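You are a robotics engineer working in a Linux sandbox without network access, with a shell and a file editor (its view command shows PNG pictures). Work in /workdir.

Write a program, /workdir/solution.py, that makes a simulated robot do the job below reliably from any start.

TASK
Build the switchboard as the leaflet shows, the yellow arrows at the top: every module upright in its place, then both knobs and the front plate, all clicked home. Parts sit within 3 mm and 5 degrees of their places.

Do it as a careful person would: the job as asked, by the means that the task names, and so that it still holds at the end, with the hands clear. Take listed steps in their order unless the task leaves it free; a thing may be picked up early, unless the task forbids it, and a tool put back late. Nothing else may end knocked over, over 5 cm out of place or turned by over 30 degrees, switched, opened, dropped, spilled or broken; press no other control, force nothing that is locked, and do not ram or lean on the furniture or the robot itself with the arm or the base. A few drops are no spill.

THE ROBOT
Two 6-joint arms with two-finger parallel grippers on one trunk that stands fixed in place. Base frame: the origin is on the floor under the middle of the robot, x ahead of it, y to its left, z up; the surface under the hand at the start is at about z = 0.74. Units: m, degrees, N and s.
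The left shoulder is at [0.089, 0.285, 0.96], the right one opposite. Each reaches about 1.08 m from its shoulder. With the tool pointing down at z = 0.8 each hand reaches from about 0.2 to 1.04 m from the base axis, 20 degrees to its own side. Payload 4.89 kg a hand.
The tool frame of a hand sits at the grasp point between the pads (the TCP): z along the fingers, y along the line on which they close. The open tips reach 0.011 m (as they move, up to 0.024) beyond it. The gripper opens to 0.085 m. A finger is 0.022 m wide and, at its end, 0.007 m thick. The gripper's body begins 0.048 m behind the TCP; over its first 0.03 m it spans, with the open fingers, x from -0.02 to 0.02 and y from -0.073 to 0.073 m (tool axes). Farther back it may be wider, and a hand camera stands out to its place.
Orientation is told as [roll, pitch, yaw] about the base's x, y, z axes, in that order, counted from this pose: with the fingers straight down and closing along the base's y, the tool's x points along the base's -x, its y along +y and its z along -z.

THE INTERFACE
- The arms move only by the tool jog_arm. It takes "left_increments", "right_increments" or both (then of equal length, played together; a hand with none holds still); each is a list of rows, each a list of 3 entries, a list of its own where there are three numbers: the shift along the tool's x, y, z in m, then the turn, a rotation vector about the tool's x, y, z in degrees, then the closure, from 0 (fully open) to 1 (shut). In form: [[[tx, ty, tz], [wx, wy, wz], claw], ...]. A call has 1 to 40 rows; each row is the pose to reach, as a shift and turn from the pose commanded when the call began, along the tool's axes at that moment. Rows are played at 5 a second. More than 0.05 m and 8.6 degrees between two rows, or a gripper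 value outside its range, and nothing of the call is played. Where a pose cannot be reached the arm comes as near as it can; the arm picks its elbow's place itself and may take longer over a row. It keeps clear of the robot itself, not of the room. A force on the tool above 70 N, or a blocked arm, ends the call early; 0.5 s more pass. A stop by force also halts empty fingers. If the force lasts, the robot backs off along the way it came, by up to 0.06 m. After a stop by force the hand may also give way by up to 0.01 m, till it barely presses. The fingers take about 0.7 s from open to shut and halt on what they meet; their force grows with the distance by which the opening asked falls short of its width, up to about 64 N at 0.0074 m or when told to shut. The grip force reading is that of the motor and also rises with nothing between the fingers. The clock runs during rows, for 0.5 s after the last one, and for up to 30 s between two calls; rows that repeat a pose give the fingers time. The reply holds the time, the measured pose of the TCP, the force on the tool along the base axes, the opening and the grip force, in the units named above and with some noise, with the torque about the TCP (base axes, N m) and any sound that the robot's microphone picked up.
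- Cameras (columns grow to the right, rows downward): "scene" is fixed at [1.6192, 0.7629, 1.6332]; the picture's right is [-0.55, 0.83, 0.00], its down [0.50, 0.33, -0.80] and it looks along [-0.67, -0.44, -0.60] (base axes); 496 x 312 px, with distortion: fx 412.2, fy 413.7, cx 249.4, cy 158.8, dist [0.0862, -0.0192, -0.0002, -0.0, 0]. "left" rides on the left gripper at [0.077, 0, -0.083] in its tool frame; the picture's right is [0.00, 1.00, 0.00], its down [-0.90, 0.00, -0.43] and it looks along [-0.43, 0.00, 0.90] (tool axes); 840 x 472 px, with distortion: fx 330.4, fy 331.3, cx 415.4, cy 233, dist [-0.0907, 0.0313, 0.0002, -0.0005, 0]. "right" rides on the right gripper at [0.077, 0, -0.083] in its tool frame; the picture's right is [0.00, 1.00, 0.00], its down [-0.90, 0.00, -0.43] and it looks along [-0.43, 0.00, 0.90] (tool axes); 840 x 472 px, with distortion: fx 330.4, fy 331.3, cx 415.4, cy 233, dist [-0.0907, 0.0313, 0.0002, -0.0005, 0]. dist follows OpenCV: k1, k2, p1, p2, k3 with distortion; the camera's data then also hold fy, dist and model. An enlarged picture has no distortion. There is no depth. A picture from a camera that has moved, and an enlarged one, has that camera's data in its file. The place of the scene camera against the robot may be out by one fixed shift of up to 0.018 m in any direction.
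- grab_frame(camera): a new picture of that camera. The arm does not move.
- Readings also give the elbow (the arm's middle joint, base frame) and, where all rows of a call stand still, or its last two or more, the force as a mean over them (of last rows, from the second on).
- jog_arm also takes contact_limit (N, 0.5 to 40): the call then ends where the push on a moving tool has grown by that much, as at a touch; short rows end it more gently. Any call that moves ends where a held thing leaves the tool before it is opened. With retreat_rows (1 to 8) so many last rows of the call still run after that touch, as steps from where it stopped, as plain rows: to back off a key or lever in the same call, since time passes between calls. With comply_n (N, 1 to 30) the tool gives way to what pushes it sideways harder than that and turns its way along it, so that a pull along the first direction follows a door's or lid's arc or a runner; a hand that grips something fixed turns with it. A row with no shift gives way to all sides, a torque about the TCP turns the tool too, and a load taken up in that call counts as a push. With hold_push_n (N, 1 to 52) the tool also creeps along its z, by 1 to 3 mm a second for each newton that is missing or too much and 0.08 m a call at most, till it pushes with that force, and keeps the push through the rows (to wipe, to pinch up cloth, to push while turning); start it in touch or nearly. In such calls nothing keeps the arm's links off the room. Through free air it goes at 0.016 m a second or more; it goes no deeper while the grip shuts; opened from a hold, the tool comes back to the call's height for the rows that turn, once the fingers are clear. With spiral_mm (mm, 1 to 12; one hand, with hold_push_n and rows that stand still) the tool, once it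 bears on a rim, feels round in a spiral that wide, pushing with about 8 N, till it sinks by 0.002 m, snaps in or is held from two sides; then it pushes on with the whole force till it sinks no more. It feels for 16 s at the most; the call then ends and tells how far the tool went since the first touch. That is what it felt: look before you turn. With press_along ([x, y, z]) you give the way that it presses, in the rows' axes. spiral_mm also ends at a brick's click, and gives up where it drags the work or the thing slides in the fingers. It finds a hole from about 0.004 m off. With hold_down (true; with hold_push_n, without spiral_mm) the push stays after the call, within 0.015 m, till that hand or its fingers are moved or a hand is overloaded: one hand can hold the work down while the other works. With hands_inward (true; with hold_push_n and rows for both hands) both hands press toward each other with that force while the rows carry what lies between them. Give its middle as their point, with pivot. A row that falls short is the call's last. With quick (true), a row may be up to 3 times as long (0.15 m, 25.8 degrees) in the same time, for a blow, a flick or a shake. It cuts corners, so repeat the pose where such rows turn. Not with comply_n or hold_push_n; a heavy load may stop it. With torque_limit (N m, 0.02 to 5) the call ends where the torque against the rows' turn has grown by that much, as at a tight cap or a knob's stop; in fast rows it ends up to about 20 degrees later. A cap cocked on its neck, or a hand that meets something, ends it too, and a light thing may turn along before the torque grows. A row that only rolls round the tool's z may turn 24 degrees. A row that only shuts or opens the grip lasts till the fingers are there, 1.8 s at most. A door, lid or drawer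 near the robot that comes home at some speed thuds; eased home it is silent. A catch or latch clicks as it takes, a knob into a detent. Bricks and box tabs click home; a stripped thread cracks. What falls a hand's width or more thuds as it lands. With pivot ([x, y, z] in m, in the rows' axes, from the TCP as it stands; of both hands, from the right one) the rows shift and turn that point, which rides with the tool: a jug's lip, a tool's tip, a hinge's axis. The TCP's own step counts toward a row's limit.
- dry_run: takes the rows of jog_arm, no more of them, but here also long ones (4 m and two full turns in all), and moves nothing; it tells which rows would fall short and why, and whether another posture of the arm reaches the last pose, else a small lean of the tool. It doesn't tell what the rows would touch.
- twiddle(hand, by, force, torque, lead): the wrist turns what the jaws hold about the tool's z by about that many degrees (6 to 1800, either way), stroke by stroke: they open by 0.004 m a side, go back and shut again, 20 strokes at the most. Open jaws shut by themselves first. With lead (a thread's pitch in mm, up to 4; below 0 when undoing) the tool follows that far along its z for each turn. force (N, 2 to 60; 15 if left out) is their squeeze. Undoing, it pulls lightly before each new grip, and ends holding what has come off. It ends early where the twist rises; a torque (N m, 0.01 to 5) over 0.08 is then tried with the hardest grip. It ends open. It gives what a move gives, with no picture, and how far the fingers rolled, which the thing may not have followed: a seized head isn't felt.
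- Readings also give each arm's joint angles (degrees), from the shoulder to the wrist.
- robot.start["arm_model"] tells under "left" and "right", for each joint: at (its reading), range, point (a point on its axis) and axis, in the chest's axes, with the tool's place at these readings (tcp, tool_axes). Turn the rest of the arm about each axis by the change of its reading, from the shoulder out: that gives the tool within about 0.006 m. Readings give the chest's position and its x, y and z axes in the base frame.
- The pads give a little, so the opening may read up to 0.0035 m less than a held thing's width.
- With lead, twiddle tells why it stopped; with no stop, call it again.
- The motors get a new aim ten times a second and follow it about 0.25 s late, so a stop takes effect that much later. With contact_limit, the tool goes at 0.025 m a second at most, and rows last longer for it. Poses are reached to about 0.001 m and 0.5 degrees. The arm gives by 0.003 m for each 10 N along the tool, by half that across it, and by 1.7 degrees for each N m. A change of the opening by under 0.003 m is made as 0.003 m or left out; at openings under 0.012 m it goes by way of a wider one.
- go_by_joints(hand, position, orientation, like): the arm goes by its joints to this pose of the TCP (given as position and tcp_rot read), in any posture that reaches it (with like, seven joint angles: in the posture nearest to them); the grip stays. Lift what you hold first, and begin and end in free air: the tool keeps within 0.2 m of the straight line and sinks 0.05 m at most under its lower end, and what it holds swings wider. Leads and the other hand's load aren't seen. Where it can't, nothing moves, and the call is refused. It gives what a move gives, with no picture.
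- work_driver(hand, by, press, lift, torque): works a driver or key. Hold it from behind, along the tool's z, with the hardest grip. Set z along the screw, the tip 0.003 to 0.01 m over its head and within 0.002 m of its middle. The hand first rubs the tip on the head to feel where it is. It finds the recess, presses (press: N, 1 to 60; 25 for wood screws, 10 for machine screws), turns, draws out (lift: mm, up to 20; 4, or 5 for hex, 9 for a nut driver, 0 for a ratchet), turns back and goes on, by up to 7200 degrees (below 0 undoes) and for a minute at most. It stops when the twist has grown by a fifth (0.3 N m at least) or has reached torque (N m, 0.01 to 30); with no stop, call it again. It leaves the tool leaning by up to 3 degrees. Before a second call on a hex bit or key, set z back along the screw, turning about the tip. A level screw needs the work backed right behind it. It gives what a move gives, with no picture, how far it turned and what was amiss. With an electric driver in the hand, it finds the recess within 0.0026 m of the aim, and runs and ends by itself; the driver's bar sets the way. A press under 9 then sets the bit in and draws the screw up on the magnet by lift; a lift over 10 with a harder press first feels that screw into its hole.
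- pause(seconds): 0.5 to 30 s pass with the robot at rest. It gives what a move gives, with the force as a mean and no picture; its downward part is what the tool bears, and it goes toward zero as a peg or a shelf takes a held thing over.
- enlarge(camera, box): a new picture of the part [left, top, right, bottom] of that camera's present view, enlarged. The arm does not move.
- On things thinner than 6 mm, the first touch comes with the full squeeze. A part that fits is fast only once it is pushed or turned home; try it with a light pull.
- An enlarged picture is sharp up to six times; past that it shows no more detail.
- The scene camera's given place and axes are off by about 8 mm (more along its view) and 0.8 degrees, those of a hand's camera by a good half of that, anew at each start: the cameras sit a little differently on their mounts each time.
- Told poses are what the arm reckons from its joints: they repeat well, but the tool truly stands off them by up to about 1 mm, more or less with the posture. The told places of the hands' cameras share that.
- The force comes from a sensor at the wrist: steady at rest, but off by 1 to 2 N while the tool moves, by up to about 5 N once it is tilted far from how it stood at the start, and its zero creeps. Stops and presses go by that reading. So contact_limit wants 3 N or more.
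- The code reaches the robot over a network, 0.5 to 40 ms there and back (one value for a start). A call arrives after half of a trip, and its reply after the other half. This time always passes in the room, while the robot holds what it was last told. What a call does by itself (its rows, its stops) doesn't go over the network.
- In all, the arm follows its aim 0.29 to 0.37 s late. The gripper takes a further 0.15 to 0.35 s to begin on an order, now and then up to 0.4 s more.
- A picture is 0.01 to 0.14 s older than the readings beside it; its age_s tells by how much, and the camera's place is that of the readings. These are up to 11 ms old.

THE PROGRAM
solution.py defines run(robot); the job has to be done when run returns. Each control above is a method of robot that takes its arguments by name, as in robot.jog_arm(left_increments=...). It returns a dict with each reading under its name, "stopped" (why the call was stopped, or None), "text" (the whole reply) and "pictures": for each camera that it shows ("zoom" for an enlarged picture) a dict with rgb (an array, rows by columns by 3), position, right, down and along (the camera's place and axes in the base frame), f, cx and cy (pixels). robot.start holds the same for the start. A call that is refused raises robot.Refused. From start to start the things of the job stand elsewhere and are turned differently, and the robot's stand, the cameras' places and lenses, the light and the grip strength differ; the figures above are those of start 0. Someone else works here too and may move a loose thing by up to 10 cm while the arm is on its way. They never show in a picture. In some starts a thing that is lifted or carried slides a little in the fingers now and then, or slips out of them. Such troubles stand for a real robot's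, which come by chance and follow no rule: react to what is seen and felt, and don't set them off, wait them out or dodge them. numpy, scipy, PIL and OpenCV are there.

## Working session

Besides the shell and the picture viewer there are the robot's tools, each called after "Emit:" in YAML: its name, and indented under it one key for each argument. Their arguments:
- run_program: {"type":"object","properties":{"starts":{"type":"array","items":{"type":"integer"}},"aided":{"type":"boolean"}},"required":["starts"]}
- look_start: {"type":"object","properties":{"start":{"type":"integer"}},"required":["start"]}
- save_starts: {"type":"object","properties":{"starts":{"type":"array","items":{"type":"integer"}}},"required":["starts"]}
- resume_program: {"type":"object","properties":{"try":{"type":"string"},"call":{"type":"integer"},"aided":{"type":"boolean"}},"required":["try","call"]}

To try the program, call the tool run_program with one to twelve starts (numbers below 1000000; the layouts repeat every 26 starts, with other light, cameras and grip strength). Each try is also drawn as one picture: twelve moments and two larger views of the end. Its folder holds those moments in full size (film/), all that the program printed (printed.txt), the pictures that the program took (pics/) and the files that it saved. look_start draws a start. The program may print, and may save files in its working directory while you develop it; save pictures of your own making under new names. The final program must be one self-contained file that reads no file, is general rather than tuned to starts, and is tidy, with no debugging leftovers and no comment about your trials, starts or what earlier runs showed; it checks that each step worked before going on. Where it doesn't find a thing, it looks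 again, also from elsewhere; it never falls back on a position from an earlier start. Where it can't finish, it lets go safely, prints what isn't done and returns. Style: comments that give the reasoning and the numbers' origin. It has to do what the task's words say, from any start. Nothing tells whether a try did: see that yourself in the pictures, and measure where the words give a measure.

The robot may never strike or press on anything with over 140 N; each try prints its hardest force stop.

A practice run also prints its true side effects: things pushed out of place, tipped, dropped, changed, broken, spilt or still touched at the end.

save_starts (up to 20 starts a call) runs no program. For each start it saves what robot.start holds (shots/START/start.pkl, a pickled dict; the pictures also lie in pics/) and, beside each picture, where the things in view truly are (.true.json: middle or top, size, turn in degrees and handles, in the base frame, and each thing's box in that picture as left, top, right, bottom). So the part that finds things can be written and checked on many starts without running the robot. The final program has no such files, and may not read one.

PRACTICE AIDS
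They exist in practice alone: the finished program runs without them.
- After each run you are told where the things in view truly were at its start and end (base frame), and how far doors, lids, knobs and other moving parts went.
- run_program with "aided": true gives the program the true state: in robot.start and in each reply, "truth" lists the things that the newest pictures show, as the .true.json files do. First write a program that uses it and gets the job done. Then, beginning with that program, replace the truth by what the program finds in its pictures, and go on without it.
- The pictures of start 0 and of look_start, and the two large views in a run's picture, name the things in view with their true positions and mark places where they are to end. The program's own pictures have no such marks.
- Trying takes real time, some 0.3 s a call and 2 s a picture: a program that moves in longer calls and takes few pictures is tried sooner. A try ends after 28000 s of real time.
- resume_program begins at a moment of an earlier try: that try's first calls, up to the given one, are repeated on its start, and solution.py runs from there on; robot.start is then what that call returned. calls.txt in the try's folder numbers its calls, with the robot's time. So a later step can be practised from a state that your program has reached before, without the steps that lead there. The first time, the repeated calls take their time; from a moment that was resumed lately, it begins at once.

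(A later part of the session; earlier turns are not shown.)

```bash
cd /workdir && cat src/p1_base.py src/p4_arm.py
```

```text
from collections import Counter, namedtuple
from contextlib import suppress
from copy import copy
from functools import lru_cache
from itertools import islice, product
from operator import itemgetter

import cv2
import numpy as np
from scipy.ndimage import gaussian_filter
from scipy.spatial import ConvexHull
from scipy.spatial.distance import cdist
from scipy.spatial.transform import Rotation

inv, norm, first = np.linalg.inv, np.linalg.norm, itemgetter(0)
MM = 1e-3
X, Y, UP = np.eye(3)


class Trouble(Exception):
    """A step did not work; the caller looks again and decides what to do."""


# ---------------------------------------------------------------- geometry

def turn(axis, degrees):
    return Rotation.from_euler(axis, degrees, degrees=True).as_matrix()


def pose(p=(0, 0, 0), R=None):
    T = np.eye(4)
    T[:3, 3] = p
    if R is not None:
        T[:3, :3] = R
    return T


def twist(x):
    """The pose for a shift (m) and a rotation vector (rad)."""
    return pose(x[:3], Rotation.from_rotvec(x[3:]).as_matrix())


def apply(T, points):
    return np.asarray(points) @ T[:3, :3].T + T[:3, 3]


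def shifted(T, by):
    return pose(by) @ T


def raised(T, by):
    return shifted(T, by * UP)


def backed(T, by):
    return T @ pose([0, 0, -by])


def spun(T, degrees):
    return T @ pose(R=turn("z", degrees))


def heading(v):
    return np.degrees(np.arctan2(v[1], v[0]))


def wrap(degrees):
    return (degrees + 180) % 360 - 180


def angle_between(A, B):
    return np.degrees(Rotation.from_matrix(A[:3, :3].T @ B[:3, :3]).magnitude())


DOWN = np.diag([-1.0, 1.0, -1.0])  # the tool's axes at roll = pitch = yaw = 0


def hand_axes(yaw, pitch=0.0):
    """Jaws level. A pitch above 0 lifts the camera's side of the hand."""
    return turn("z", yaw) @ turn("y", pitch) @ DOWN


def hand_yaw(T):
    return wrap(heading(T[:3, 1]) - 90)


# ---------------------------------------------------------------- the arm

OPEN = 85 * MM


def tip_reach(gap):
    """How far the fingertips stand beyond the TCP: they swing on a 57 mm link."""
    return 24 * MM - (57 * MM - np.sqrt((57 * MM) ** 2 - (gap / 2 - 6 * MM) ** 2))


def closure(gap):
    return float(np.clip(1 - gap / OPEN, 0, 1))


def finger_blocks(gap):
    """The fingers and their links as blocks in the tool's frame (mm), measured in side views."""
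    tip, y = tip_reach(gap) / MM, gap / 2 / MM
    blocks = []
    for side in (1, -1):
        for half, inner, outer, front, back in [(11, y, y + 7, tip, tip - 38), (11, y + 7, y + 13.5, tip - 6, tip - 38),
                                                (19, y - 4, y + 32, tip - 37, -48)]:
            blocks.append(block(-half, half, *sorted([side * inner, side * outer]), back, front))
    return blocks


def hand_shape(gap):
    """What of the hand its own camera sees."""
    return Shape(finger_blocks(gap) + [block(-20, 20, -75, 75, -70, -47)])


def lattice(solid, spacing):
    """Points on the outside of a block, its corners among them."""
    low, high = solid[0].min(0), solid[1].max(0)
    axes = [np.linspace(a, b, int((b - a) / spacing) + 2) for a, b in zip(low, high)]
    grid = np.stack(np.meshgrid(*axes), -1).reshape(-1, 3)
    return grid[((grid == low) | (grid == high)).any(1)] * MM


@lru_cache(maxsize=None)
def hand_points(gap_mm):
    """The whole hand: fingers, knuckles, body, the camera and the block opposite to it."""
    rest = [block(-20, 20, -75, 75, -98, -47), block(-38, 38, -38, 38, -200, -98),
            block(38, 97, -20, 20, -110, -80), block(-55, -32, -18, 18, -118, -79)]
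    fingers = [lattice(b, 5 if b[1][0, 0] > -15 else 10) for b in finger_blocks(gap_mm * MM)]
    return np.vstack(fingers + [lattice(b, 16) for b in rest])


class Reach:
    """Closed-form joint angles of the left arm, with its lengths from the arm model."""
    # Joint angles that keep the arm inside its ranges, off its singular postures and off itself.
    LOW = np.array([-120, -60, 12, 35, 22, -173])
    HIGH = np.array([120, 100, 152, 230, 150, 173])

    def __init__(self, start):
        model = start["arm_model"]["left"]
        axes, origin = np.array(start["chest axes"]), np.array(start["chest position"])
        base, shoulder, _, elbow, wrist1, wrist2, _ = np.array(model["point"]) @ axes + origin
        tcp = np.array(model["tcp"]) @ axes + origin
        across, along = np.array(model["axis"])[[1, 5]] @ axes
        down = np.array(model["tool_axes"])[2] @ axes
        self.base = base
        self.upper = norm(np.cross(elbow - shoulder, across))
        self.fore = norm(np.cross(wrist1 - elbow, across))
        self.side = (wrist2 - base) @ across
        self.wrist = (tcp - wrist2) @ along
        self.hand = (tcp - wrist2) @ down

    def solve(self, T):
        """The joint angles, and points along the wrist and forearm."""
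        x, z = T[:3, 0], T[:3, 2]
        wrist3 = T[:3, 3] - self.hand * z
        w = wrist3 - self.base
        phi = np.arctan2(w[1], w[0]) - np.arcsin(np.clip(self.side / norm(w[:2]), -1, 1))
        out, across = np.array([np.cos(phi), np.sin(phi), 0]), np.array([-np.sin(phi), np.cos(phi), 0])
        lean = np.arctan2(z @ out, z[2]) % (2 * np.pi) - np.pi / 2
        link = np.sin(lean) * out + np.cos(lean) * UP
        w = w - self.wrist * link
        r, h = w @ out, w[2]
        bend = (r * r + h * h - self.upper ** 2 - self.fore ** 2) / (2 * self.upper * self.fore)
        elbow = np.arccos(np.clip(bend, -1, 1))
        shoulder = np.arctan2(r, h) - np.arctan2(self.fore * np.sin(elbow), self.upper + self.fore * bend)
        q = np.degrees([-phi, shoulder, elbow, shoulder + elbow + np.pi / 2 - lean,
                        np.arccos(-z @ across), np.arctan2(np.cross(link, x) @ z, -link @ x)])
        wrist2 = wrist3 - self.wrist * link
        wrist1 = wrist2 - self.side * across
        forearm = self.base + self.upper * (np.sin(shoulder) * out + np.cos(shoulder) * UP) - wrist1
        return q, np.array([wrist3, wrist2, wrist1, wrist1 + 0.25 * forearm, wrist1 + 0.5 * forearm])

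    def margin(self, T):
        """Degrees left to the nearest joint limit; below 0 where the pose is out of reach."""
        q, points = self.solve(T)
        if norm((points[0] - self.base)[:2]) < 0.15:  # the wrist can't come so near the first axis
            return -90.0
        return min((q - self.LOW).min(), (self.HIGH - q).min())

    def spin_between(self, A, B):
        """The turn about the vertical from A to B that keeps the last joint within its range."""
        qa, qb = self.solve(A)[0], self.solve(B)[0]
        rough = (qb[5] - qb[0]) - (qa[5] - qa[0])
        return rough + wrap(hand_yaw(B) - hand_yaw(A) - rough)


class Arm:
    def __init__(self, robot, side):
        self.robot, self.side = robot, side
        self.clicks = 0  # how many have been heard
        self.read(robot.start)
        self.aim, self.opening = self.pose.copy(), OPEN

    def listen(self, reply):
        self.clicks += any("snap" in line or "click" in line for line in reply["text"].splitlines() if "heard" in line)

    def read(self, reply):
        get = lambda name: np.array(reply[f"{self.side}_{name}"])
        self.reply = reply
        self.listen(reply)
        self.pose = pose(get("position"), turn("xyz", get("tcp_rot")) @ DOWN)
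        self.gap, self.squeeze = float(get("finger_gap")), float(get("grip_force"))

    def play(self, poses, opening=None, **options):
        """Plays poses as rows. Returns why the call was stopped, or None."""
        if opening is not None:
            self.opening = opening
        while poses:
            batch, poses = poses[:40], poses[40:]
            steps = [inv(self.aim) @ T for T in batch]
            rows = [[S[:3, 3].tolist(), Rotation.from_matrix(S[:3, :3]).as_rotvec(degrees=True).tolist(),
                     closure(self.opening)] for S in steps]
            self.read(self.robot.jog_arm(**{f"{self.side}_increments": rows}, **options))
            self.aim = batch[-1]
            stopped = self.reply["stopped"]
            if stopped or options or not poses:
                self.aim = self.pose.copy()
            if stopped:
                return stopped
        return None

    def line(self, A, B, step=0.04, spin=None):
        """Poses from A to B, at most `step` and 8 degrees apart."""
        a, b = hand_yaw(A), hand_yaw(B)
        if spin is None:
            spin = wrap(b - a)
        lean_a, lean_b = turn("z", -a) @ A[:3, :3], turn("z", -b) @ B[:3, :3]
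        lean = Rotation.from_matrix(lean_b @ lean_a.T).as_rotvec()
        way = B[:3, 3] - A[:3, 3]
        n = int(max(norm(way) / step, np.hypot(spin, np.degrees(norm(lean))) / 7.5)) + 1
        return [pose(A[:3, 3] + t * way,
                     turn("z", a + t * spin) @ Rotation.from_rotvec(t * lean).as_matrix() @ lean_a)
                for t in np.arange(1, n + 1) / n]

    def move(self, T, opening=None, step=0.04, rest=1, **options):
        return self.play(self.line(self.aim, T, step) + [T] * rest, opening, **options)
```

```bash
cd /workdir && cat src/p2_shapes.py; cat tools/devrun.py tools/drops.py tools/pics.py
```

```text
# ---------------------------------------------------------------- shapes
# All sizes are in mm, measured in close pictures of the parts.

def oblong(x0, x1, y0, y1, z):
    return np.array([[x0, y0, z], [x1, y0, z], [x1, y1, z], [x0, y1, z]], float)


def centred(w, h, z, x=0.0, y=0.0):
    return oblong(x - w / 2, x + w / 2, y - h / 2, y + h / 2, z)


def disc(r, z, x=0.0, y=0.0, n=10):
    a = 2 * np.pi * np.arange(n) / n
    r = r * 2 / (1 + np.cos(np.pi / n))  # so that the sides straddle the true circle
    return np.column_stack([x + r * np.cos(a), y + r * np.sin(a), np.full(n, z)])


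def block(x0, x1, y0, y1, z0, z1, paint=None):
    return oblong(x0, x1, y0, y1, z0), oblong(x0, x1, y0, y1, z1), paint


def unit_normal(face):
    n = np.cross(face, np.roll(face, -1, 0)).sum(0)
    return n / norm(n)


def within(face, points):
    """Which points, seen along the normal of a convex face, lie inside it."""
    inward = np.cross(unit_normal(face), np.roll(face, -1, 0) - face)
    return (((points[:, None] - face) * inward).sum(2) >= 0).all(1)


def scatter(face, spacing):
    """Points spread over a convex face, and the area that each stands for."""
    n = unit_normal(face)
    u = (face[1] - face[0]) / norm(face[1] - face[0])
    axes = np.array([u, np.cross(n, u)])
    flat = (face - face[0]) @ axes.T
    low, size = flat.min(0), np.ptp(flat, axis=0)
    counts = np.maximum(1, np.round(size / spacing)).astype(int)
    grid = np.stack(np.meshgrid(*[(np.arange(k) + 0.5) / k for k in counts]), -1).reshape(-1, 2)
    points = face[0] + (low + grid * size) @ axes
    return points[within(face, points)], size.prod() / counts.prod()


class Shape:
    """Convex solids (lower outline, upper outline, paint) and flat marks (outline, paint).

    It keeps points on its skin, to compare colours, and points on its edges, to fit a pose.
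    Of a flat thing, given with its outlines, only the top counts.
    """

    def __init__(self, solids, marks=(), spacing=None, outlines=None):
        faces, self.hulls, lines = [], [], []
        planes = np.zeros((len(solids), max(len(s[0]) for s in solids) + 2, 4))
        planes[..., 3] = -1
        for k, (low, high, paint) in enumerate(solids):
            low, high, n = low * MM, high * MM, len(low)
            own = [low[::-1], high] + [np.array([low[i - 1], low[i], high[i], high[i - 1]]) for i in range(n)]
            planes[k, :n + 2] = [[*unit_normal(f), -unit_normal(f) @ f[0]] for f in own]
            faces += [(f, paint) for f in own]
            self.hulls.append(np.vstack([low, high]))
            lines += [(ring[i - 1], ring[i]) for ring in (low, high) for i in range(n)]
            lines += list(zip(low, high)) if n == 4 else []
        self.planes, self.corners = planes, np.vstack(self.hulls)
        self.low, self.high = self.corners.min(0), self.corners.max(0)
        self.middle = (self.low + self.high) / 2
        marks = [(outline * MM, paint) for outline, paint in marks]
        self.faces = faces + marks
        if spacing:
            rings = [m[0] for m in marks]
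            if outlines is not None:
                faces = [(face, paint) for face, paint in faces if unit_normal(face)[2] > 0.9]
                lines, rings = [], rings + [o * MM for o in outlines]
            self.cover(faces, marks, spacing * MM)
            self.trace(lines + [(ring[i - 1], ring[i]) for ring in rings for i in range(len(ring))], spacing * MM)

    def depth(self, points):
        """How far outside the shape each point is (below 0 inside); near corners a little too small."""
        return (points @ self.planes[..., :3].transpose(0, 2, 1) + self.planes[:, None, :, 3]).max(2).min(0)

    def cover(self, faces, marks, spacing):
        rows = []
        for k, (face, paint) in enumerate(faces + marks):
            is_mark, n = k >= len(faces), unit_normal(face)
            points, area = scatter(face, spacing / 2 if is_mark else spacing)
            keep = self.depth(points + 0.2 * MM * n) > 0
            for mark, _ in [] if is_mark else marks:
                keep &= ~(within(mark, points) & (abs((points - mark[0]) @ unit_normal(mark)) < MM))
            rows += [(p, n, area, PAINTS[paint], is_mark) for p in points[keep]]
        self.skin, self.normals, self.areas, self.paints, self.marked = map(np.array, zip(*rows))
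        self.order = np.argsort(np.arange(len(rows)) * 0.618034 % 1)  # any first few are evenly spread

    def trace(self, lines, spacing):
        rows = {}
        for a, b in lines:
            n = max(1, round(norm(b - a) / spacing))
            for t in (np.arange(n) + 0.5) / n:
                rows[tuple(np.round(a + t * (b - a), 6))] = (b - a) / norm(b - a)
        self.rim, self.rim_along = np.array(list(rows)), np.array(list(rows.values()))

    def resting(self, down):
        """The turn that lays the shape on the side toward `down`, and how high its middle then is."""
        hull = ConvexHull(self.corners - self.middle).equations
        *normal, offset = hull[np.argmax(hull[:, :3] @ down / -hull[:, 3])]
        return Rotation.align_vectors([-UP], [normal])[0].as_matrix(), -offset

    def hides(self, points, eye):
        """Which points lie behind the shape for an eye; all in the shape's own frame."""
        normals, offsets = self.planes[..., :3], self.planes[..., 3]
        at_point = points @ normals.transpose(0, 2, 1) + offsets[:, None] + 0.05 * MM
        at_eye = (normals @ eye + offsets)[:, None] + 0.05 * MM
        cross = at_point / np.where(at_point == at_eye, 1e-12, at_point - at_eye)
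        enter = np.where(at_point > 0, np.where(at_eye > 0, 2, cross), 0).max(2)
        leave = np.where((at_point <= 0) & (at_eye > 0), cross, 1).min(2)
        return (enter < leave).any(0)


class Group:
    """(shape, pose) pairs that move as one; enough of a Shape to fit its edges."""

    def __init__(self, members):
        self.members, self.middle = members, members[0][0].middle
        self.rim = np.vstack([apply(T, shape.rim) for shape, T in members])
        self.rim_along = np.vstack([shape.rim_along @ T[:3, :3].T for shape, T in members])

    def hides(self, points, eye):
        hidden = np.zeros(len(points), bool)
        for shape, T in self.members:
            hidden[~hidden] = shape.hides(apply(inv(T), points[~hidden]), apply(inv(T), eye))
        return hidden


# Colours of faces that look up, in a picture scaled so that the bench's wood has the colour WOOD.
WOOD = np.array([165.0, 136.0, 92.0])
PAINTS = {"white": (230, 225, 201), "grey": (144, 144, 135), "dark": (74, 74, 70), "black": (68, 67, 62),
          "yellow": (216, 175, 39), "red": (175, 66, 58), "blue": (77, 108, 162), "green": (86, 184, 76),
          "steel": (178, 178, 170), "box": (96, 96, 92), "label": (228, 198, 95), "brown": (104, 81, 61),
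          "paper": (190, 185, 167), "print": (76, 62, 49), "hole": (42, 41, 37)}

PITCH, ROW_PITCH = 22.5, 66.0  # of the box's slots along a row, and of its rows
LENGTH, NECK, FACE = 44.6, 22.0, 32.0  # a module's length; heights of its head's underside and face
BOX_TOP, KNOB_HEIGHT, SHAFT_TOP, PLATE_THICK = 46.0, 16.0, 44.0, 8.0


def module_shape(units, paint, extra=(), marks=()):
    """A head on a dark body with a tapered foot. It stands on z = 0, its top end toward +y."""
    width = units * PITCH - 0.6
    solids = [(centred(width - 7.7, 35.8, 0), centred(width - 3.3, 40.2, 4.5), "dark"),
              (centred(width - 3.3, 40.2, 4.5), centred(width - 3.3, 40.2, NECK), "dark"),
              (centred(width, LENGTH, NECK), centred(width, LENGTH, FACE), paint)]
    return Shape(solids + list(extra), marks, spacing=2.2)


def switch_shape(paint, mark):
    top = centred(18.2, 38.2, FACE + 0.9)
    top[:2, 2] = FACE + 3.0  # the rocker stands out farther at the lower end
    flag = centred(10, 4, FACE + 1.5, y=13.5)
    return module_shape(1, paint, [(centred(18.2, 38.2, FACE), top, paint)], [(flag, mark)])


def dial_shape(paint, mark, dots):
    marks = [(disc(1.65, FACE, 18 * np.cos(a), 18 * np.sin(a), 6), mark)
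             for a in np.radians(np.linspace(-30, 210, dots))]
    marks.append((np.array([[-9, -19.5, FACE], [9, -19.5, FACE], [9, -15, FACE]]), mark))
    return module_shape(2, paint, [(disc(3, FACE, n=8), disc(2.8, SHAFT_TOP, n=8), "steel")], marks)


def knob_shape(radius, paint):
    ring = lambda r, z: disc(r, z, n=20)
    bevel, bore = KNOB_HEIGHT - 1.5, (disc(3.4, 0)[::-1], "hole")
    return Shape([(ring(radius - 0.3, 0), ring(radius, bevel), paint),
                  (ring(radius, bevel), ring(radius - 1.5, KNOB_HEIGHT), paint)], [bore], spacing=2.2)


def frame_shape(size, window, heights, edges_at, paint, marks=()):
    """A slab with three windows, one for each row, on walls if it is off the ground.

    It lies between the two `heights`; its edges are plain to see at the heights `edges_at`.
    """
    (w, h), (a, b) = np.array(size) / 2, np.array(window) / 2
    ys = [-h, -ROW_PITCH - b, -ROW_PITCH + b, -b, b, ROW_PITCH - b, ROW_PITCH + b, h]
    solids = [block(-a, a, y0, y1, *heights, paint) for y0, y1 in zip(ys[::2], ys[1::2])]
    solids += [block(-w, -a, -h, h, *heights, paint), block(a, w, -h, h, *heights, paint)]
    if heights[0]:
        walls = [(-w, 3 - w, -h, h), (w - 3, w, -h, h), (-w, w, -h, 3 - h), (-w, w, h - 3, h)]
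        solids += [block(*wall, 0, heights[0], paint) for wall in walls]
    outlines = [centred(*size, z) for z in edges_at]
    outlines += [centred(*window, z, y=k * ROW_PITCH) for z in edges_at for k in (-1, 0, 1)]
    return Shape(solids, marks, spacing=5, outlines=outlines)


def leaflet_shape():
    """The board in its own plane, with the dark pictures of the finished switchboard."""
    quad = lambda *corners: np.pad(np.array(corners, float), [(0, 0), (0, 1)])
    marks = [(oblong(107, 194, 12, 115, 0), "print"), (quad((5, 43), (77, 30), (96, 102), (23, 115)), "print"),
             (quad((-92, 37), (-27, 25), (-9, 91), (-75, 102)), "print"),
             (quad((-195, 155), (-125, 143), (-107, 222), (-177, 234)), "box")]
    shape = Shape([block(-210, 210, 0, 300, -4, 0, "paper")], marks, spacing=12, outlines=[])
    outline = oblong(-210, 210, 0, 300, 0) * MM
    shape.trace([(outline[i - 1], outline[i]) for i in range(4)], 8 * MM)
    return shape


SHAPES = {
    "light switch": switch_shape("white", "red"),
    "two-way switch": switch_shape("grey", "red"),
    "bell push": switch_shape("yellow", "black"),
    "power switch": switch_shape("red", "white"),
    "charger": module_shape(1, "black", marks=[(centred(7.4, 12.2, FACE, y=y), "steel") for y in (-6.8, 9.8)]
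                            + [(disc(1.9, FACE, y=-17.5, n=6), "green")]),
    "five-pin insert": module_shape(2, "white", marks=[
        (disc(r, FACE, x, y, 8), "black")
        for r, x, y in [(4.4, 0, 12.3), (2.4, -10.3, 0), (2.4, 10.3, 0), (3.2, -9.6, -10), (3.2, 9.6, -10)]]),
    "fan regulator": dial_shape("blue", "white", 5),
    "dimmer": dial_shape("grey", "black", 11),
    "white knob": knob_shape(14, "white"),
    "black knob": knob_shape(12, "black"),
    "front plate": frame_shape((191.6, 227.8), (136.9, 46.9), (0, PLATE_THICK), (0, PLATE_THICK), "brown"),
}
PLATE, DIVIDER = SHAPES["front plate"], ROW_PITCH - 46.9  # the width of the plate's bars between two windows
BOX = frame_shape((171.8, 207.8), (132.1, 41.1), (BOX_TOP - 4, BOX_TOP), (BOX_TOP,), "box",
                  [(centred(60, 13, BOX_TOP, y=95.5), "label")])
BOX_BAR = ROW_PITCH - 41.1
LEAFLET = leaflet_shape()
LEAFLET_REST = pose([0, 0, 4 * MM], turn("x", 60))  # it leans back on its stand
BATTENS = 24.5  # the height of the battens on which the plate waits


import pickle, base64, time, traceback
np.set_printoptions(precision=4,suppress=True,linewidth=200)
def draw(view,things,name):
    im=view.rgb.copy()
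    for shape,T in things:
        P=apply(T,shape.rim); s=view.clear(P,things)
        for u,v in view.project(P[s]): cv2.circle(im,(int(round(u*16)),int(round(v*16))),16,(0,255,0),-1,cv2.LINE_AA,4)
    cv2.imwrite(name,im[...,::-1])
def freeze(J,name):
    w=J.world; P=lambda ps:[(p.kind,p.T,p.astray) for p in ps]
    pickle.dump(dict(bench=w.bench,top=np.packbits(w.top),bare=np.packbits(w.bare),box=w.box,stand=w.stand,leaflet=w.leaflet,loose=P(w.loose),fitted=P(w.fitted),to_do=P(J.to_do),
        mount=J.hand.mount,wood=J.hand.wood,held=P([J.hand.held]) if J.hand.held else None,opening=J.arm.opening,reach=vars(J.hand.reach),time=J.arm.reply['time_s']),open(name,'wb'))
def thaw(robot,S):
    Reach.__init__=lambda s,start: vars(s).update(S['reach'])
    J=Job(robot); w=J.world; P=lambda ps:[Part(*p) for p in ps]
    w.bench,w.box,w.stand,w.leaflet=S['bench'],S['box'],S['stand'],S['leaflet']
    w.top=np.unpackbits(S['top'])[:w.top.size].reshape(w.top.shape)>0
    w.bare=np.unpackbits(S.get('bare',S['top']))[:w.top.size].reshape(w.top.shape)>0
    steps=leaflet_steps(); n=len(S['fitted']); m=len(S['to_do'])
    w.loose,w.fitted,J.to_do=P(S['loose']),steps[:n],steps[len(steps)-m:]
    J.hand.mount,J.hand.wood,J.arm.opening=S['mount'],S['wood'],S['opening']
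    J.hand.held=P(S['held'])[0] if S['held'] else None
    J.is_set_up=True
    return J
_log=open('log.txt','w')
say=print
def print(*a,**k):
    say(*a,**k,file=_log,flush=True)
class Logged:
    def __init__(s,r,n=0): s.r=r; s.start=r.start; s.Refused=r.Refused; s.n=n
    def enlarge(s,**k):
        s.n+=1; print(f'  #{s.n} look'); a=s.r.enlarge(**k); Logged.truth=a.get('truth'); return a
    def jog_arm(s,**k):
        s.n+=1; a=s.r.jog_arm(**k); rows=k.get('left_increments') or []
        t=[l[:160] for l in a['text'].split('\n') if not l.startswith(('left','right','chest','time'))]
        print(f'  #{s.n}',a['time_s'],len(rows),np.round(rows[-1][0],4) if rows else '',{x:y for x,y in k.items() if 'incre' not in x and x!='press_along'} or '',a['left_position'],a['left_tcp_rot'],'F',a['left_contact_force'],a['left_wrist_torque'],a['left_finger_gap'],a['left_grip_force'],*t)
        return a
Job.note=lambda J: freeze(J,f's{17-len(J.to_do)}_{J.robot.n}.pkl')
_run=run
def run(robot):
    try: _run(Logged(robot))
    except Exception:
        print(traceback.format_exc()); raise
_recover=Job.recover
def recover(J,thorough):
    if J.is_set_up: freeze(J,f'r_{J.robot.n}.pkl')
    _recover(J,thorough)
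Job.recover=recover
_astray=World.find_astray
def find_astray(W,kind,views,spot):
    try:
        tr=getattr(Logged,'truth',None) or []
        if isinstance(tr,dict): tr=tr.get('things',[])
        for t in tr:
            if kind.split()[0] in t['name'] and norm(np.array(t['centre'])-spot)<0.2: print('true',t['name'],t['centre'],t['yaw'],t['tilt'])
    except Exception as e: print('truth?',e)
    _astray(W,kind,views,spot)
World.find_astray=find_astray

DROP_KINDS={'fan regulator':1,'dimmer':1,'five-pin insert':1,'light switch':0.08,'two-way switch':0.08,'charger':0.15,'power switch':0.1,'bell push':0.1,'white knob':0.15,'black knob':0.15,'front plate':0.0}
_lower=Job.lower_onto
def lower_onto(J,seat):
    hand,load=J.hand,J.hand.held
    if not hasattr(J,'rng'): J.rng=np.random.default_rng(int(J.world.box[0,3]*1e7)); J.dropped=set()
    r=J.rng; n=len(J.to_do)
    if n not in J.dropped:
        J.dropped.add(n)
        if r.random()<DROP_KINDS[load.kind]:
            S=J.world.box@seat; low=0.053 if not (load.flat or load.round) else 0.04
            if r.random()<0.4: S=shifted(spun(S,r.normal(0,4)),[*r.normal(0,0.005,2),low])
            else:
                p=apply(J.world.box,[r.uniform(-0.09,0.07),r.uniform(-0.09,0.09),0])
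                S=spun(S,r.normal(0,20)); S[:2,3]=(p[:2]+S[:2,3]*0.3)/1.3; S=raised(S,low)
            try: hand.go(S@inv(load.T))
            except Trouble: return _lower(J,seat)
            J.arm.play([J.arm.aim],J.arm.gap+0.012); hand.held=None; J.arm.play([J.arm.aim])
            raise Trouble(f'TEST DROP {load.kind}')
    return _lower(J,seat)
Job.lower_onto=lower_onto
"""python3 tools/pics.py run_folder cols scale n n n ...  -> view/a.png   (n = call numbers of log.txt)"""
import sys,cv2,glob,json,re,pickle; from vis import *
import functools
@functools.lru_cache(None)
def index(run):
    d=f'/workdir/runs/{run}'; files=sorted(glob.glob(d+'/pics/*_zoom.png'),key=lambda f:int(f.split('/')[-1].split('_')[0])); out={}; k=0; last=None
    for l in open(d+'/log.txt'):
        if not l.startswith('  #'): continue
        w=l.split(); n=int(w[0][1:])
        if w[1]=='look':
            if k<len(files): out[n]=(files[k],last)
            k+=1
        else:
            m=re.search(r'\[([^\]]*)\] \[([^\]]*)\] F \[[^\]]*\] \[[^\]]*\] (\S+)',l)
            last=(pose(eval(m[1]),turn('xyz',eval(m[2]))@DOWN),float(m[3]))
    return out
def state(run,call):
    fs=[(int(f.split('_')[-1][:-4]),f) for f in glob.glob(f'/workdir/runs/{run}/[sr]*_*.pkl')]
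    S=pickle.load(open(max([f for f in fs if f[0]<=call] or [min(fs)])[1],'rb'))
    w=World(); P=lambda ps:[Part(*p) for p in ps]
    w.bench,w.box,w.stand,w.leaflet=S['bench'],S['box'],S['stand'],S['leaflet']
    w.top=np.unpackbits(S['top'])[:w.top.size].reshape(w.top.shape)>0
    w.bare=np.unpackbits(S.get('bare',S['top']))[:w.top.size].reshape(w.top.shape)>0
    w.loose,w.fitted=P(S['loose']),P(S['fitted'])
    return w,S
def getview(run,n,S):
    f,(T,gap)=index(run)[n]; p=json.load(open(f[:-3]+'json')); p['rgb']=cv2.imread(f)[...,::-1].copy()
    return View(p,S['mount'],S['wood'],T,gap)
if __name__=='__main__':
  d,cols,sc=sys.argv[1],int(sys.argv[2]),float(sys.argv[3])
  ims=[]
  for a in sys.argv[4:]:
    dd,n=(a.split(':') if ':' in a else (d,a)); d=dd
    im=cv2.imread(index(dd)[int(n)][0])[...,::-1].copy()
    cv2.putText(im,dd[4:]+':'+n,(8,28),0,0.9,(255,0,255),2); ims.append(im)
  sheet(ims,cols,'/workdir/view/a.png',sc)
```

```bash
cd /workdir && cat src/p3_vision.py
```

```text
# ---------------------------------------------------------------- vision

def tones(rgb):
    """Brightness and two hues on a log scale; the 20 keeps the grain of dark pixels small."""
    r, g, b = np.moveaxis(np.log(np.asarray(rgb, np.float32) + 20), -1, 0)
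    return np.stack([(r + g + b) / 3, r - g, g - b], -1)


def wood_colour(rgb):
    """The median colour of the light, orange pixels, or None where there are few."""
    pixels = cv2.resize(rgb, None, fx=0.2, fy=0.2, interpolation=cv2.INTER_AREA).reshape(-1, 3).astype(float)
    light, red, yellow = tones(pixels).T
    wood = (red > 0.04) & (red < 0.36) & (yellow > 0.17) & (yellow < 0.6) & (light > 4.45)
    if wood.mean() < 0.04:
        return None
    wood &= light > np.percentile(light[wood], 30)
    return np.median(pixels[wood], 0)


class View:
    """An enlarged (so undistorted) picture, its camera, and what of the hand is in the way."""

    def __init__(self, picture, mount, wood, tool, gap):
        u, _, v = np.linalg.svd(np.column_stack([picture[k] for k in ("right", "down", "along")]))
        self.told = pose(picture["position"], u @ v)
        self.camera = self.told @ mount
        self.f, self.centre = picture["f"], np.array([picture["cx"], picture["cy"]])
        self.rgb, self.tool, self.hand = picture["rgb"], tool, [(hand_shape(gap), tool)]
        self.size = np.array(self.rgb.shape[1::-1])
        own = wood_colour(self.rgb)
        self.wood = wood if own is None else own
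        rgb = cv2.GaussianBlur(self.rgb.astype(np.float32), (0, 0), 0.8) * (WOOD / self.wood).astype(np.float32)
        self.roots = 16 * np.sqrt(rgb + 4)  # so that edges between dark faces count too
        self.tones = tones(rgb)
        light, red, yellow = np.moveaxis(self.tones - tones(WOOD), -1, 0)
        # Shadows make the wood much darker, but hardly change its hue.
        self.woodiness = np.exp(-0.5 * ((light / np.where(light > 0, 0.16, 0.42)) ** 2
                                        + (red / 0.055) ** 2 + (yellow / 0.075) ** 2))
        self.ground = np.log(STRAY + self.woodiness).astype(np.float32)

    @property
    def eye(self):
        return self.camera[:3, 3]

    def project(self, points, camera=None):
        camera = self.camera if camera is None else camera
        q = (points - camera[:3, 3]) @ camera[:3, :3]
        return q[..., :2] / np.maximum(q[..., 2:], 0.01) * self.f + self.centre

    def pixels(self):
        return np.dstack(np.meshgrid(*map(np.arange, self.size)))

    def on_plane(self, pixels, z):
        flat = (np.asarray(pixels, float) - self.centre) / self.f
        rays = np.concatenate([flat, np.ones_like(flat[..., :1])], -1) @ self.camera[:3, :3].T
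        return self.eye + rays * (z - self.eye[2]) / np.minimum(rays[..., 2:], -0.05)

    def framed(self, points, border=2):
        uv = self.project(points)
        return ((uv > border) & (uv < self.size - 1 - border)).all(-1)

    def clear(self, points, others=()):
        """Which points are in the picture and not behind the hand or the given (shape, pose) pairs."""
        seen = self.framed(points)
        for shape, T in self.hand + list(others):
            if seen.any():
                back = inv(T)
                seen[seen] = ~shape.hides(apply(back, points[seen]), apply(back, self.eye))
        return seen

    def outline(self, things, grow=0):
        """The pixels that (shape, pose) pairs cover, grown by so many pixels."""
        mask = np.zeros(self.size[::-1], np.uint8)
        for shape, T in things:
            for hull in shape.hulls:
                points = apply(T, hull)
                if ((points - self.eye) @ self.camera[:3, 2]).max() > 0.02:
                    cv2.fillConvexPoly(mask, cv2.convexHull(self.project(points).round().astype(np.int32)), 1)
        return cv2.dilate(mask, np.ones((2 * grow + 1,) * 2, np.uint8)) > 0

    def draw(self, things, bench):
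        """What each pixel would show of the hand, the things or the bench: a number for the surface, and its depth."""
        rays = np.dstack([(self.pixels() - self.centre) / self.f, np.ones(self.size[::-1])])
        depth = (bench - self.eye[2]) / np.minimum(rays @ self.camera[2, :3], -0.05)
        surfaces = np.zeros(depth.shape, int)
        for shape, T in self.hand + things:
            for face, paint in shape.faces:
                face = apply(T, face)
                corners = (face - self.eye) @ self.camera[:3, :3]
                normal = unit_normal(corners)
                if normal @ corners[0] < -MM and corners[:, 2].min() > 0.01:
                    outline = self.project(face).round().astype(np.int32)
                    at = np.nonzero(cv2.fillConvexPoly(np.zeros(depth.shape, np.uint8), outline, 1))
                    z = normal @ corners[0] / np.minimum(rays[at] @ normal, -1e-6)
                    nearer = z < depth[at] + MM  # marks come after the faces that they are on
                    at = at[0][nearer], at[1][nearer]
                    surfaces[at] = 2 * [*PAINTS, None].index(paint) + 1 + (unit_normal(face)[2] > 0.7)
                    depth[at] = z[nearer]
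        return surfaces, depth

    def edges(self, points, along, reach):
        """Looks across each edge, `reach` pixels either way: the pixel found, the way across, a weight."""
        uv = self.project(points)
        tangent = self.project(points + 0.1 * MM * along) - uv
        tangent /= norm(tangent, axis=1, keepdims=True) + 1e-12
        across = tangent[:, ::-1] * [1, -1]
        steps = np.arange(-reach - 1, reach + 2)
        grid = (uv[:, None, None] + steps[:, None, None] * across[:, None, None]
                + np.array([-2, 0, 2])[:, None] * tangent[:, None, None]).astype(np.float32).reshape(len(uv), -1, 2)
        profile = cv2.remap(self.roots, grid[..., 0], grid[..., 1], cv2.INTER_LINEAR,
                            borderMode=cv2.BORDER_REPLICATE).reshape(len(uv), len(steps), 3, 3).mean(2)
        slope = norm(profile[:, 2:] - profile[:, :-2], axis=2) / 2
        before, here, after, steps = slope[:, :-2], slope[:, 1:-1], slope[:, 2:], steps[2:-2]
        merit = (here >= before) * (here >= after) * np.minimum(here, 15) * np.exp(-(steps / reach) ** 2)
        best = (np.arange(len(uv)), merit.argmax(1))
        bend = np.minimum(before[best] - 2 * here[best] + after[best], -1e-6)
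        offset = steps[best[1]] + np.clip(0.5 * (before[best] - after[best]) / bend, -0.5, 0.5)
        weight = (merit[best] > 0) * (here[best] > 2) * np.minimum(here[best] / 8, 1)
        return uv + offset[:, None] * across, across, weight


STRAY = 0.012  # the likelihood of a colour that is neither wood nor the expected paint
TONE_SPREAD = np.array([0.15, 0.06, 0.07])  # how far a paint's tones vary with the light
SIDE_LIGHT = np.array([0.53, 0.47, 0.39])  # upright faces are dimmer, and lit warmly by the bench


def commonness(views, surfaces=0):
    """For each picture, the log of how usual each pixel's colour is among all pixels of the same surface."""
    cells = np.clip((np.array([view.tones for view in views]) - [3, -1, -1]) / TONE_SPREAD * 2, 0, 63).astype(int)
    cells, usual = cells @ [4096, 64, 1], np.zeros(cells.shape[:3], np.float32)
    for surface in np.unique(surfaces):
        own = np.broadcast_to(np.equal(surfaces, surface), cells.shape)
        shares = np.bincount(cells[own], minlength=64 ** 3).reshape(64, 64, 64) / own.sum()
        usual[own] = gaussian_filter(shares, 2).ravel()[cells[own]] * (8 * np.pi) ** 1.5  # a kernel of height 1
    return np.log(STRAY + usual)


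def colour_evidence(view, at, paints, up, ground):
    """The log odds that pixels show these paints, on faces that look up so far, and not the ground."""
    expected = tones(paints * (SIDE_LIGHT + (1 - SIDE_LIGHT) * up))
    spread = ((1 + 0.6 * (1 - up)) * TONE_SPREAD + 0.2 * abs(expected) * [0, 1, 1]).astype(np.float32)
    match = np.log(0.5) - 0.5 * (((view.tones[at] - expected) / spread) ** 2).sum(-1)
    # A wrong colour counts against it only so far, and most where the bench shows through.
    return np.maximum(match - ground[at], np.log(0.15 * STRAY) - view.ground[at])


def likeness(shape, T, view, others=(), shifts=None, count=None):
    """How much better the shape at T explains the colours than the bare bench does.

    Returns the evidence summed over the seen skin, and that skin's area (both in mm^2);
    with shifts, one sum for each shift of T, taken from `count` points.
    """
    eye = apply(inv(T), view.eye)
    rays = eye - shape.skin
    facing = (rays * shape.normals).sum(1) / norm(rays, axis=1)
    pick = shape.order[facing[shape.order] > 0.05]
    every, pick = len(pick) / max(1, len(pick[:count])), pick[:count]
    pick = pick[~shape.hides(shape.skin[pick], eye)]
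    if shifts is None:
        pick = pick[view.clear(apply(T, shape.skin[pick]), others)]
    weights = shape.areas[pick] * facing[pick] * every / MM ** 2 * np.where(shape.marked[pick], 2, 1)
    uv = view.project(apply(T, shape.skin[pick])[None] + (0 if shifts is None else shifts[:, None])).round().astype(int)
    at = np.clip(uv[..., 1], 0, view.size[1] - 1), np.clip(uv[..., 0], 0, view.size[0] - 1)
    up = np.clip(shape.normals[pick] @ T[2, :3], -0.5, 1)[:, None]
    evidence = colour_evidence(view, at, shape.paints[pick], up, view.ground) * ((uv >= 0) & (uv < view.size)).all(-1)
    return (evidence[0] if shifts is None else evidence) @ weights, weights.sum()


def seen_edges(shape, T, view, others, reach):
    """Which of the shape's edge points are in view, with what View.edges finds for them."""
    points = apply(T, shape.rim)
    seen = view.clear(points, [(shape, T)] + list(others))
    if not seen.any():
        return seen, np.zeros((0, 2)), np.zeros((0, 2)), np.zeros(0)
    pixels = int(np.clip(reach * view.f / norm(points[seen].mean(0) - view.eye), 3, 60))
    return (seen, *view.edges(points[seen], shape.rim_along[seen] @ T[:3, :3].T, pixels))


FLAT = np.array([1, 1, 0, 0, 0, 1.0])  # a thing that rests on a known height: x, y and turn are free
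MOUNT_PLAY = np.array([5 * MM] * 3 + [0.01] * 3)  # the task's figure for how a hand's camera sits


def fit(shape, T, views, others=(), free=FLAT, reaches=(4, 2.5, 1.5, 0.8, 0.6), axes=np.eye(3), mount=np.zeros(6)):
    """Moves the shape's edges onto the pictures' edges.

    `free` says how far (m, rad) the pose may stray along and about `axes`, `mount` the same for the
    camera on the hand (the views are then corrected), `reaches` (mm) how far edges are sought in
    each round. Returns the pose and the share of edge points that then agree.
    """
    frame, cameras = pose(apply(T, shape.middle), axes), [view.camera for view in views]
    local, spread = inv(frame) @ T, np.concatenate([free, mount])
    placed = lambda x: frame @ twist(x[:6]) @ local
    x, loose, share = np.zeros(12), np.flatnonzero(spread), 0.0
    for reach in reaches:
        found = [seen_edges(shape, placed(x), view, others, reach * MM) for view in views]
        found = [(shape.rim[seen], *rest) for seen, *rest in found]
        weights = np.concatenate([f[3] for f in found])
        if (weights > 0).sum() < 12:
            return placed(x), 0.0
        scale = np.concatenate([norm(apply(placed(x), f[0]) - view.eye, axis=1) / view.f for f, view in zip(found, views)])

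        def misses(x):
            now, error = placed(x), twist(x[6:])
            return scale * np.concatenate([((view.project(apply(now, points), camera @ error) - pixels) * across).sum(1)
                                           for view, camera, (points, pixels, across, _) in zip(views, cameras, found)])

        for _ in range(3):
            miss = misses(x)
            slopes = np.column_stack([(misses(x + 1e-5 * np.eye(12)[k]) - miss) / 1e-5 for k in loose])
            # Neighbouring points err alike, so each counts as if it were only good to 1 mm.
            w = weights / (1 + (miss / np.maximum(0.25 * reach * MM, 0.5 * scale)) ** 2) / MM ** 2
            prior = 1 / spread[loose] ** 2
            x[loose] -= np.linalg.solve(slopes.T * w @ slopes + np.diag(prior), slopes.T * w @ miss + prior * x[loose])
        share = np.mean((weights > 0) & (abs(misses(x)) < np.maximum(0.5 * MM, 1.2 * scale)))
        for view, camera in zip(views, cameras):
            view.camera = camera @ twist(x[6:])
    return placed(x), share


class Hunt:
    """Seeks a shape in any pose by its colours, in pictures of a scene that is otherwise known."""

    def __init__(self, shape, views, things, bench):
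        surfaces, self.depths = zip(*[view.draw(things, bench) for view in views])
        self.shape, self.views, self.random = shape, [copy(view) for view in views], np.random.default_rng(0)
        for view, ground in zip(self.views, commonness(views, surfaces)):
            view.ground = ground
        self.pick = shape.order[:120]
        paints, self.which = np.unique(shape.paints[self.pick], axis=0, return_inverse=True)
        self.evidence = [np.maximum(-3, [[colour_evidence(view, ..., paint, up, view.ground) for up in (0, 0.5, 1)]
                                         for paint in paints]) for view in self.views]

    def sights(self, points, slack):
        """For each view: the points' rays, their pixels, and which are in the picture and not behind a known thing."""
        for view, depth in zip(self.views, self.depths):
            rays, uv = points - view.eye, view.project(points).round().astype(int)
            u, v = np.moveaxis(np.clip(uv, 0, view.size - 1), -1, 0)
            yield rays, (v, u), (u == uv[..., 0]) & (v == uv[..., 1]) & (rays @ view.camera[:3, 2] < depth[v, u] + slack)

    def likely(self, places):
        """Of the places, those where all pictures show the shape's paints out of place; the likeliest first."""
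        rating = 0
        for view, evidence, (rays, at, seen) in zip(self.views, self.evidence, self.sights(places, 12 * MM)):
            odd = gaussian_filter(np.maximum(0, evidence.max((0, 1))), 7 * MM * view.f / np.median(norm(rays, axis=1)))
            rating = rating + np.log(0.2 + odd[at] * seen)
        while len(places):
            best = places[rating.argmax()]
            yield best
            apart = norm(places - best, axis=1) > 0.025
            places, rating = places[apart], rating[apart]

    def scores(self, middles, turns):
        shape, pick, back, total = self.shape, self.pick, turns.as_matrix().transpose(0, 2, 1), 0
        points, normals = (shape.skin[pick] - shape.middle) @ back + middles[:, None], shape.normals[pick] @ back
        up = np.clip(2 * normals[..., 2], 0, 2).round().astype(int)
        for evidence, (rays, at, seen) in zip(self.evidence, self.sights(points, 2 * MM)):
            facing = np.maximum(0, -(rays * normals).sum(2) / norm(rays, axis=2))
            # Hidden skin counts against a pose, or else the shape would be sought inside other things.
            total = total + np.where(seen, evidence[(self.which.ravel(), up, *at)], -0.5) * facing
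        return total @ (shape.areas[pick] * np.where(shape.marked[pick], 2, 1))

    def climb(self, middles, turns, count=50, steps=24):
        """The best of the poses each climb by random steps that get ever smaller. Returns them, the best first."""
        best = np.argsort(-self.scores(middles, turns))[:count]
        for size in np.geomspace(6 * MM, 0.7 * MM, 12):
            best, moves = np.repeat(best, steps), self.random.normal(0, size, (2, count * steps, 3))
            moves[:, ::steps] = 0
            middles = middles[best] + moves[0]
            turns = Rotation.from_rotvec(moves[1] / self.shape.high[1]) * turns[best]
            rated = self.scores(middles, turns)
            best = rated.reshape(count, steps).argmax(1) + steps * np.arange(count)
        best = best[np.argsort(-rated[best])]
        return middles[best], turns[best]

    def poses(self, place, count=6000):
        """The best few poses near a place. It searches twice, since a part looks much the same in several turns."""
        turns = Rotation.from_quat(self.random.normal(size=(count, 4)))
        if self.shape is PLATE:  # nothing on the bench is high enough to tilt it much
            turns = Rotation.from_euler("xyz", self.random.normal(size=(count, 3)) * [0.15, 0.15, 10])
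        for spread in (self.shape.high[1] / 3, 2 * MM):
            middles, climbed = self.climb(place + self.random.normal(0, spread, (count, 3)), turns)
            place = middles[0]
        found = []
        for middle, R in zip(middles, climbed.as_matrix()):
            T = pose(middle, R) @ pose(-self.shape.middle)
            if all(angle_between(T, other) > 12 for other in found):
                found.append(T)
        return found[:8]

    def variants(self, T):
        """Poses that a fit of edges may have mistaken for T: a little off, and turned by right angles."""
        jolts = self.random.normal(size=(10, 6)) * np.repeat([1.5 * MM, 3 * MM / self.shape.high[1]], 3)
        middle = pose(self.shape.middle)
        return [spun(T, a) for a in (90, 180, 270)] + [T @ middle @ twist(jolt) @ inv(middle) for jolt in jolts]
```

```bash
cd /workdir && ls runs/018_start21 | head -30; awk '/^  #35[2-9] |^  #36[0-9] /{p=1} p{print} /^  #372 /{exit}' runs/018_start21/log.txt | cut -c1-260; echo; awk '/^  #35[1-9] |^  #36[0-9] /{p=1} p{print} /^  #368 /{exit}' runs/018_start25/log.txt | cut -c1-260
```

```text
calls.txt
film
film.png
log.txt
pics
printed.txt
r_151.pkl
r_360.pkl
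r_400.pkl
r_438.pkl
r_476.pkl
r_514.pkl
r_552.pkl
r_590.pkl
r_628.pkl
r_666.pkl
s10_241.pkl
s11_256.pkl
s12_271.pkl
s13_298.pkl
s14_313.pkl
s15_332.pkl
s16_352.pkl
s1_46.pkl
s2_61.pkl
s3_76.pkl
s4_91.pkl
s5_118.pkl
s6_145.pkl
s7_172.pkl
  #352 619.3 2 [ 0.0082 -0.0004 -0.0267]  [0.8599, 0.2552, 0.8762] [-0.2, 19.6, 147.7] F [-1.1, -2.3, -0.4] [0.35, -0.13, 0.11] 0.0316 0.1
== front plate
  #353 628.2 40 [-0.1991  0.0468 -0.0683]  [0.6571, 0.3276, 0.8734] [-0.1, 47.9, -135.1] F [-4.5, -0.9, 2.4] [0.0, -0.23, -0.31] 0.0316 0.0
  #354 631.2 12 [0.1922 0.2051 0.253 ]  [1.0257, 0.4068, 0.8469] [-0.1, 48.0, -135.1] F [-4.7, -0.9, 2.0] [0.05, -0.27, -0.31] 0.0316 0.1
  #355 look
seen front plate 0.9707602339181286 1.2901544773431373
  #356 632.7 3 [-0.0007 -0.0003  0.0489]  [1.0509, 0.4323, 0.8134] [0.5, 48.0, -134.6] F [-4.7, -0.7, 2.4] [-0.03, -0.24, -0.32] 0.0316 0.1
  #357 634.9 8 [ 0.0002 -0.0002  0.0349] {'contact_limit': 5} [1.069, 0.451, 0.7907] [-0.3, 47.8, -135.1] F [-4.7, -0.4, 2.3] [-0.05, -0.25, -0.35] 0.0316 0.0
  #358 636.4 1 [-0.0004  0.0003  0.0004]  [1.0697, 0.4507, 0.7905] [0.1, 48.4, -134.8] F [-4.7, -0.4, 2.9] [0.0, -0.33, -0.39] 0.0195 50.6
took front plate [1.0999 0.4348 0.7685] 0.0195 50.6 48
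  #359 637.4 2 [ 0.0561  0.0001 -0.0498]  [1.0701, 0.4513, 0.865] [-0.1, 48.1, -134.9] F [-4.0, -0.7, 0.6] [0.04, -0.19, -0.29] 0.0195 50.2
  #360 640.4 23 [-0.3849  0.0336 -0.3932]  [0.6191, 0.3217, 0.8638] [0.3, 48.4, -134.8] F [-3.7, -0.6, 2.1] [-0.02, -0.14, -0.28] 0.0 41.4 stopped in row 13 (left hand): the held thing left the tool; the commanded pose is now the measured one
Trouble: stopped in row 13 (left hand): the held thing left the tool; the commanded pose is now the measured one
  #361 641.2 1 [0. 0. 0.]  [0.6191, 0.3217, 0.8639] [0.3, 48.4, -134.8] F [-4.2, -0.7, 2.3] [-0.02, -0.18, -0.3] 0.0 40.7 heard: thud
  #362 642.2 2 [ 0.0121  0.0001 -0.0108]  [0.6193, 0.3217, 0.8805] [0.3, 48.4, -134.8] F [-4.3, -0.4, 1.7] [0.01, -0.25, -0.34] 0.0 41.2 heard: thud
  #363 644.7 9 [ 0.0838 -0.0019 -0.0854]  [0.6117, 0.3173, 0.9995] [-0.1, 0.1, -150.0] F [-0.6, -1.2, -1.4] [0.2, -0.07, -0.02] 0.0 41.4
  #364 look
  #365 647.2 9 [0.2101 0.1735 0.0324]  [0.8799, 0.2723, 0.9673] [-0.2, 0.1, -150.0] F [-0.3, -1.4, -1.2] [0.2, -0.03, -0.02] 0.0 41.2
  #366 look
box [0.94 0.98] [ 0.6277 -0.077 ] -0.09
  #367 650.2 9 [-0.2137 -0.1732 -0.0128]  [0.6086, 0.3155, 0.9802] [0.3, -0.2, -150.0] F [-0.7, -1.4, -1.2] [0.21, -0.07, -0.01] 0.0 41.0
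  #368 look
  #369 652.1 6 [ 0.1115 -0.0002  0.0227]  [0.7048, 0.3708, 0.9571] [-0.2, -30.1, -149.9] F [0.7, -0.4, -2.3] [-0.06, 0.22, -0.06] 0.0 41.1
  #370 look
  #371 655.8 15 [-0.0949 -0.0453  0.0332]  [0.5966, 0.3613, 0.9756] [0.3, -15.2, -60.0] F [-0.2, -2.1, -0.6] [0.28, -0.01, 0.04] 0.0 40.9
  #372 look

  #351 631.4 1 [ 0. -0.  0.]  [0.5851, 0.1585, 0.7675] [-0.3, -39.8, 0.1] F [2.7, 1.1, -0.4] [-0.1, 0.29, -0.07] 0.0316 0.0
  #352 632.8 4 [ 0.    -0.    -0.085]  [0.5301, 0.159, 0.8329] [-0.3, -39.8, 0.1] F [3.0, 0.6, -1.6] [-0.04, 0.22, -0.03] 0.0316 0.1
  #353 635.0 8 [-0.0753  0.0001  0.0376]  [0.6125, 0.1592, 0.8525] [0.1, 0.2, 0.2] F [0.2, 0.4, -0.3] [-0.1, 0.03, 0.01] 0.0316 0.1
  #354 look
seen front plate 0.9815384615384616 0.7610362347588279
  #355 636.3 3 [-0.003  -0.0002  0.0498]  [0.6153, 0.1589, 0.8028] [-0.2, 0.0, -0.3] F [0.3, 0.7, -0.1] [-0.12, 0.05, -0.01] 0.0316 0.1
  #356 638.7 9 [0.     0.0003 0.0351] {'contact_limit': 5} [0.6153, 0.159, 0.7677] [0.1, -0.3, 0.2] F [0.8, 0.7, -0.2] [-0.11, 0.13, 0.01] 0.0316 0.1
  #357 640.1 1 [ 0.      0.0001 -0.    ]  [0.6154, 0.159, 0.7678] [-0.2, 0.0, -0.3] F [0.6, 0.9, 0.1] [-0.06, 0.0, -0.02] 0.0195 58.0
took front plate [0.6153 0.1261 0.7443] 0.0195 58.0 0
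  #358 641.1 2 [ 0.     -0.0003 -0.075 ]  [0.6149, 0.1591, 0.8422] [-0.2, 0.1, -0.3] F [0.1, 0.3, -1.8] [-0.04, 0.01, 0.0] 0.0195 57.5
  #359 643.9 20 [-0.2666  0.1044 -0.02  ]  [0.7353, 0.2947, 0.8614] [-0.4, 0.6, -37.3] F [0.0, 0.1, -0.8] [-0.05, 0.0, 0.0] 0.0 46.3 stopped in row 12 (left hand): the held thing left the tool; the commanded pose is now the measured one
Trouble: stopped in row 12 (left hand): the held thing left the tool; the commanded pose is now the measured one
  #360 644.7 1 [0. 0. 0.]  [0.7355, 0.2946, 0.8614] [-0.4, 0.5, -37.3] F [-0.2, -0.2, -0.3] [0.0, -0.01, -0.01] 0.0 46.3
  #361 645.7 2 [ 0.0002 -0.0001 -0.0185]  [0.7354, 0.2947, 0.8799] [-0.4, 0.5, -37.3] F [0.1, 0.8, -0.6] [-0.14, 0.01, 0.0] 0.0 46.3
  #362 647.5 6 [-0.0074  0.0002 -0.1198]  [0.7427, 0.2907, 0.9999] [0.0, 0.2, -30.0] F [0.1, 0.4, -1.3] [-0.09, 0.03, -0.01] 0.0 46.0
  #363 look
  #364 649.4 6 [-0.1288  0.0261  0.0325]  [0.8668, 0.2486, 0.9663] [0.2, -0.1, -30.0] F [0.8, 0.3, 0.2] [-0.07, 0.12, -0.01] 0.0 46.6
  #365 look
box [0.9  0.86] [0.2574 0.2331] -0.09
  #366 651.8 6 [ 0.1241 -0.0258 -0.0141]  [0.7466, 0.2882, 0.9806] [-0.2, -0.1, -30.0] F [0.4, 0.4, -0.1] [-0.07, 0.08, -0.01] 0.0 46.8
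  #367 look
  #368 653.6 6 [0.1121 0.0001 0.0235]  [0.6498, 0.3446, 0.9574] [0.0, -30.1, -30.0] F [1.9, 0.4, -1.3] [-0.11, 0.18, -0.1] 0.0 46.3
```

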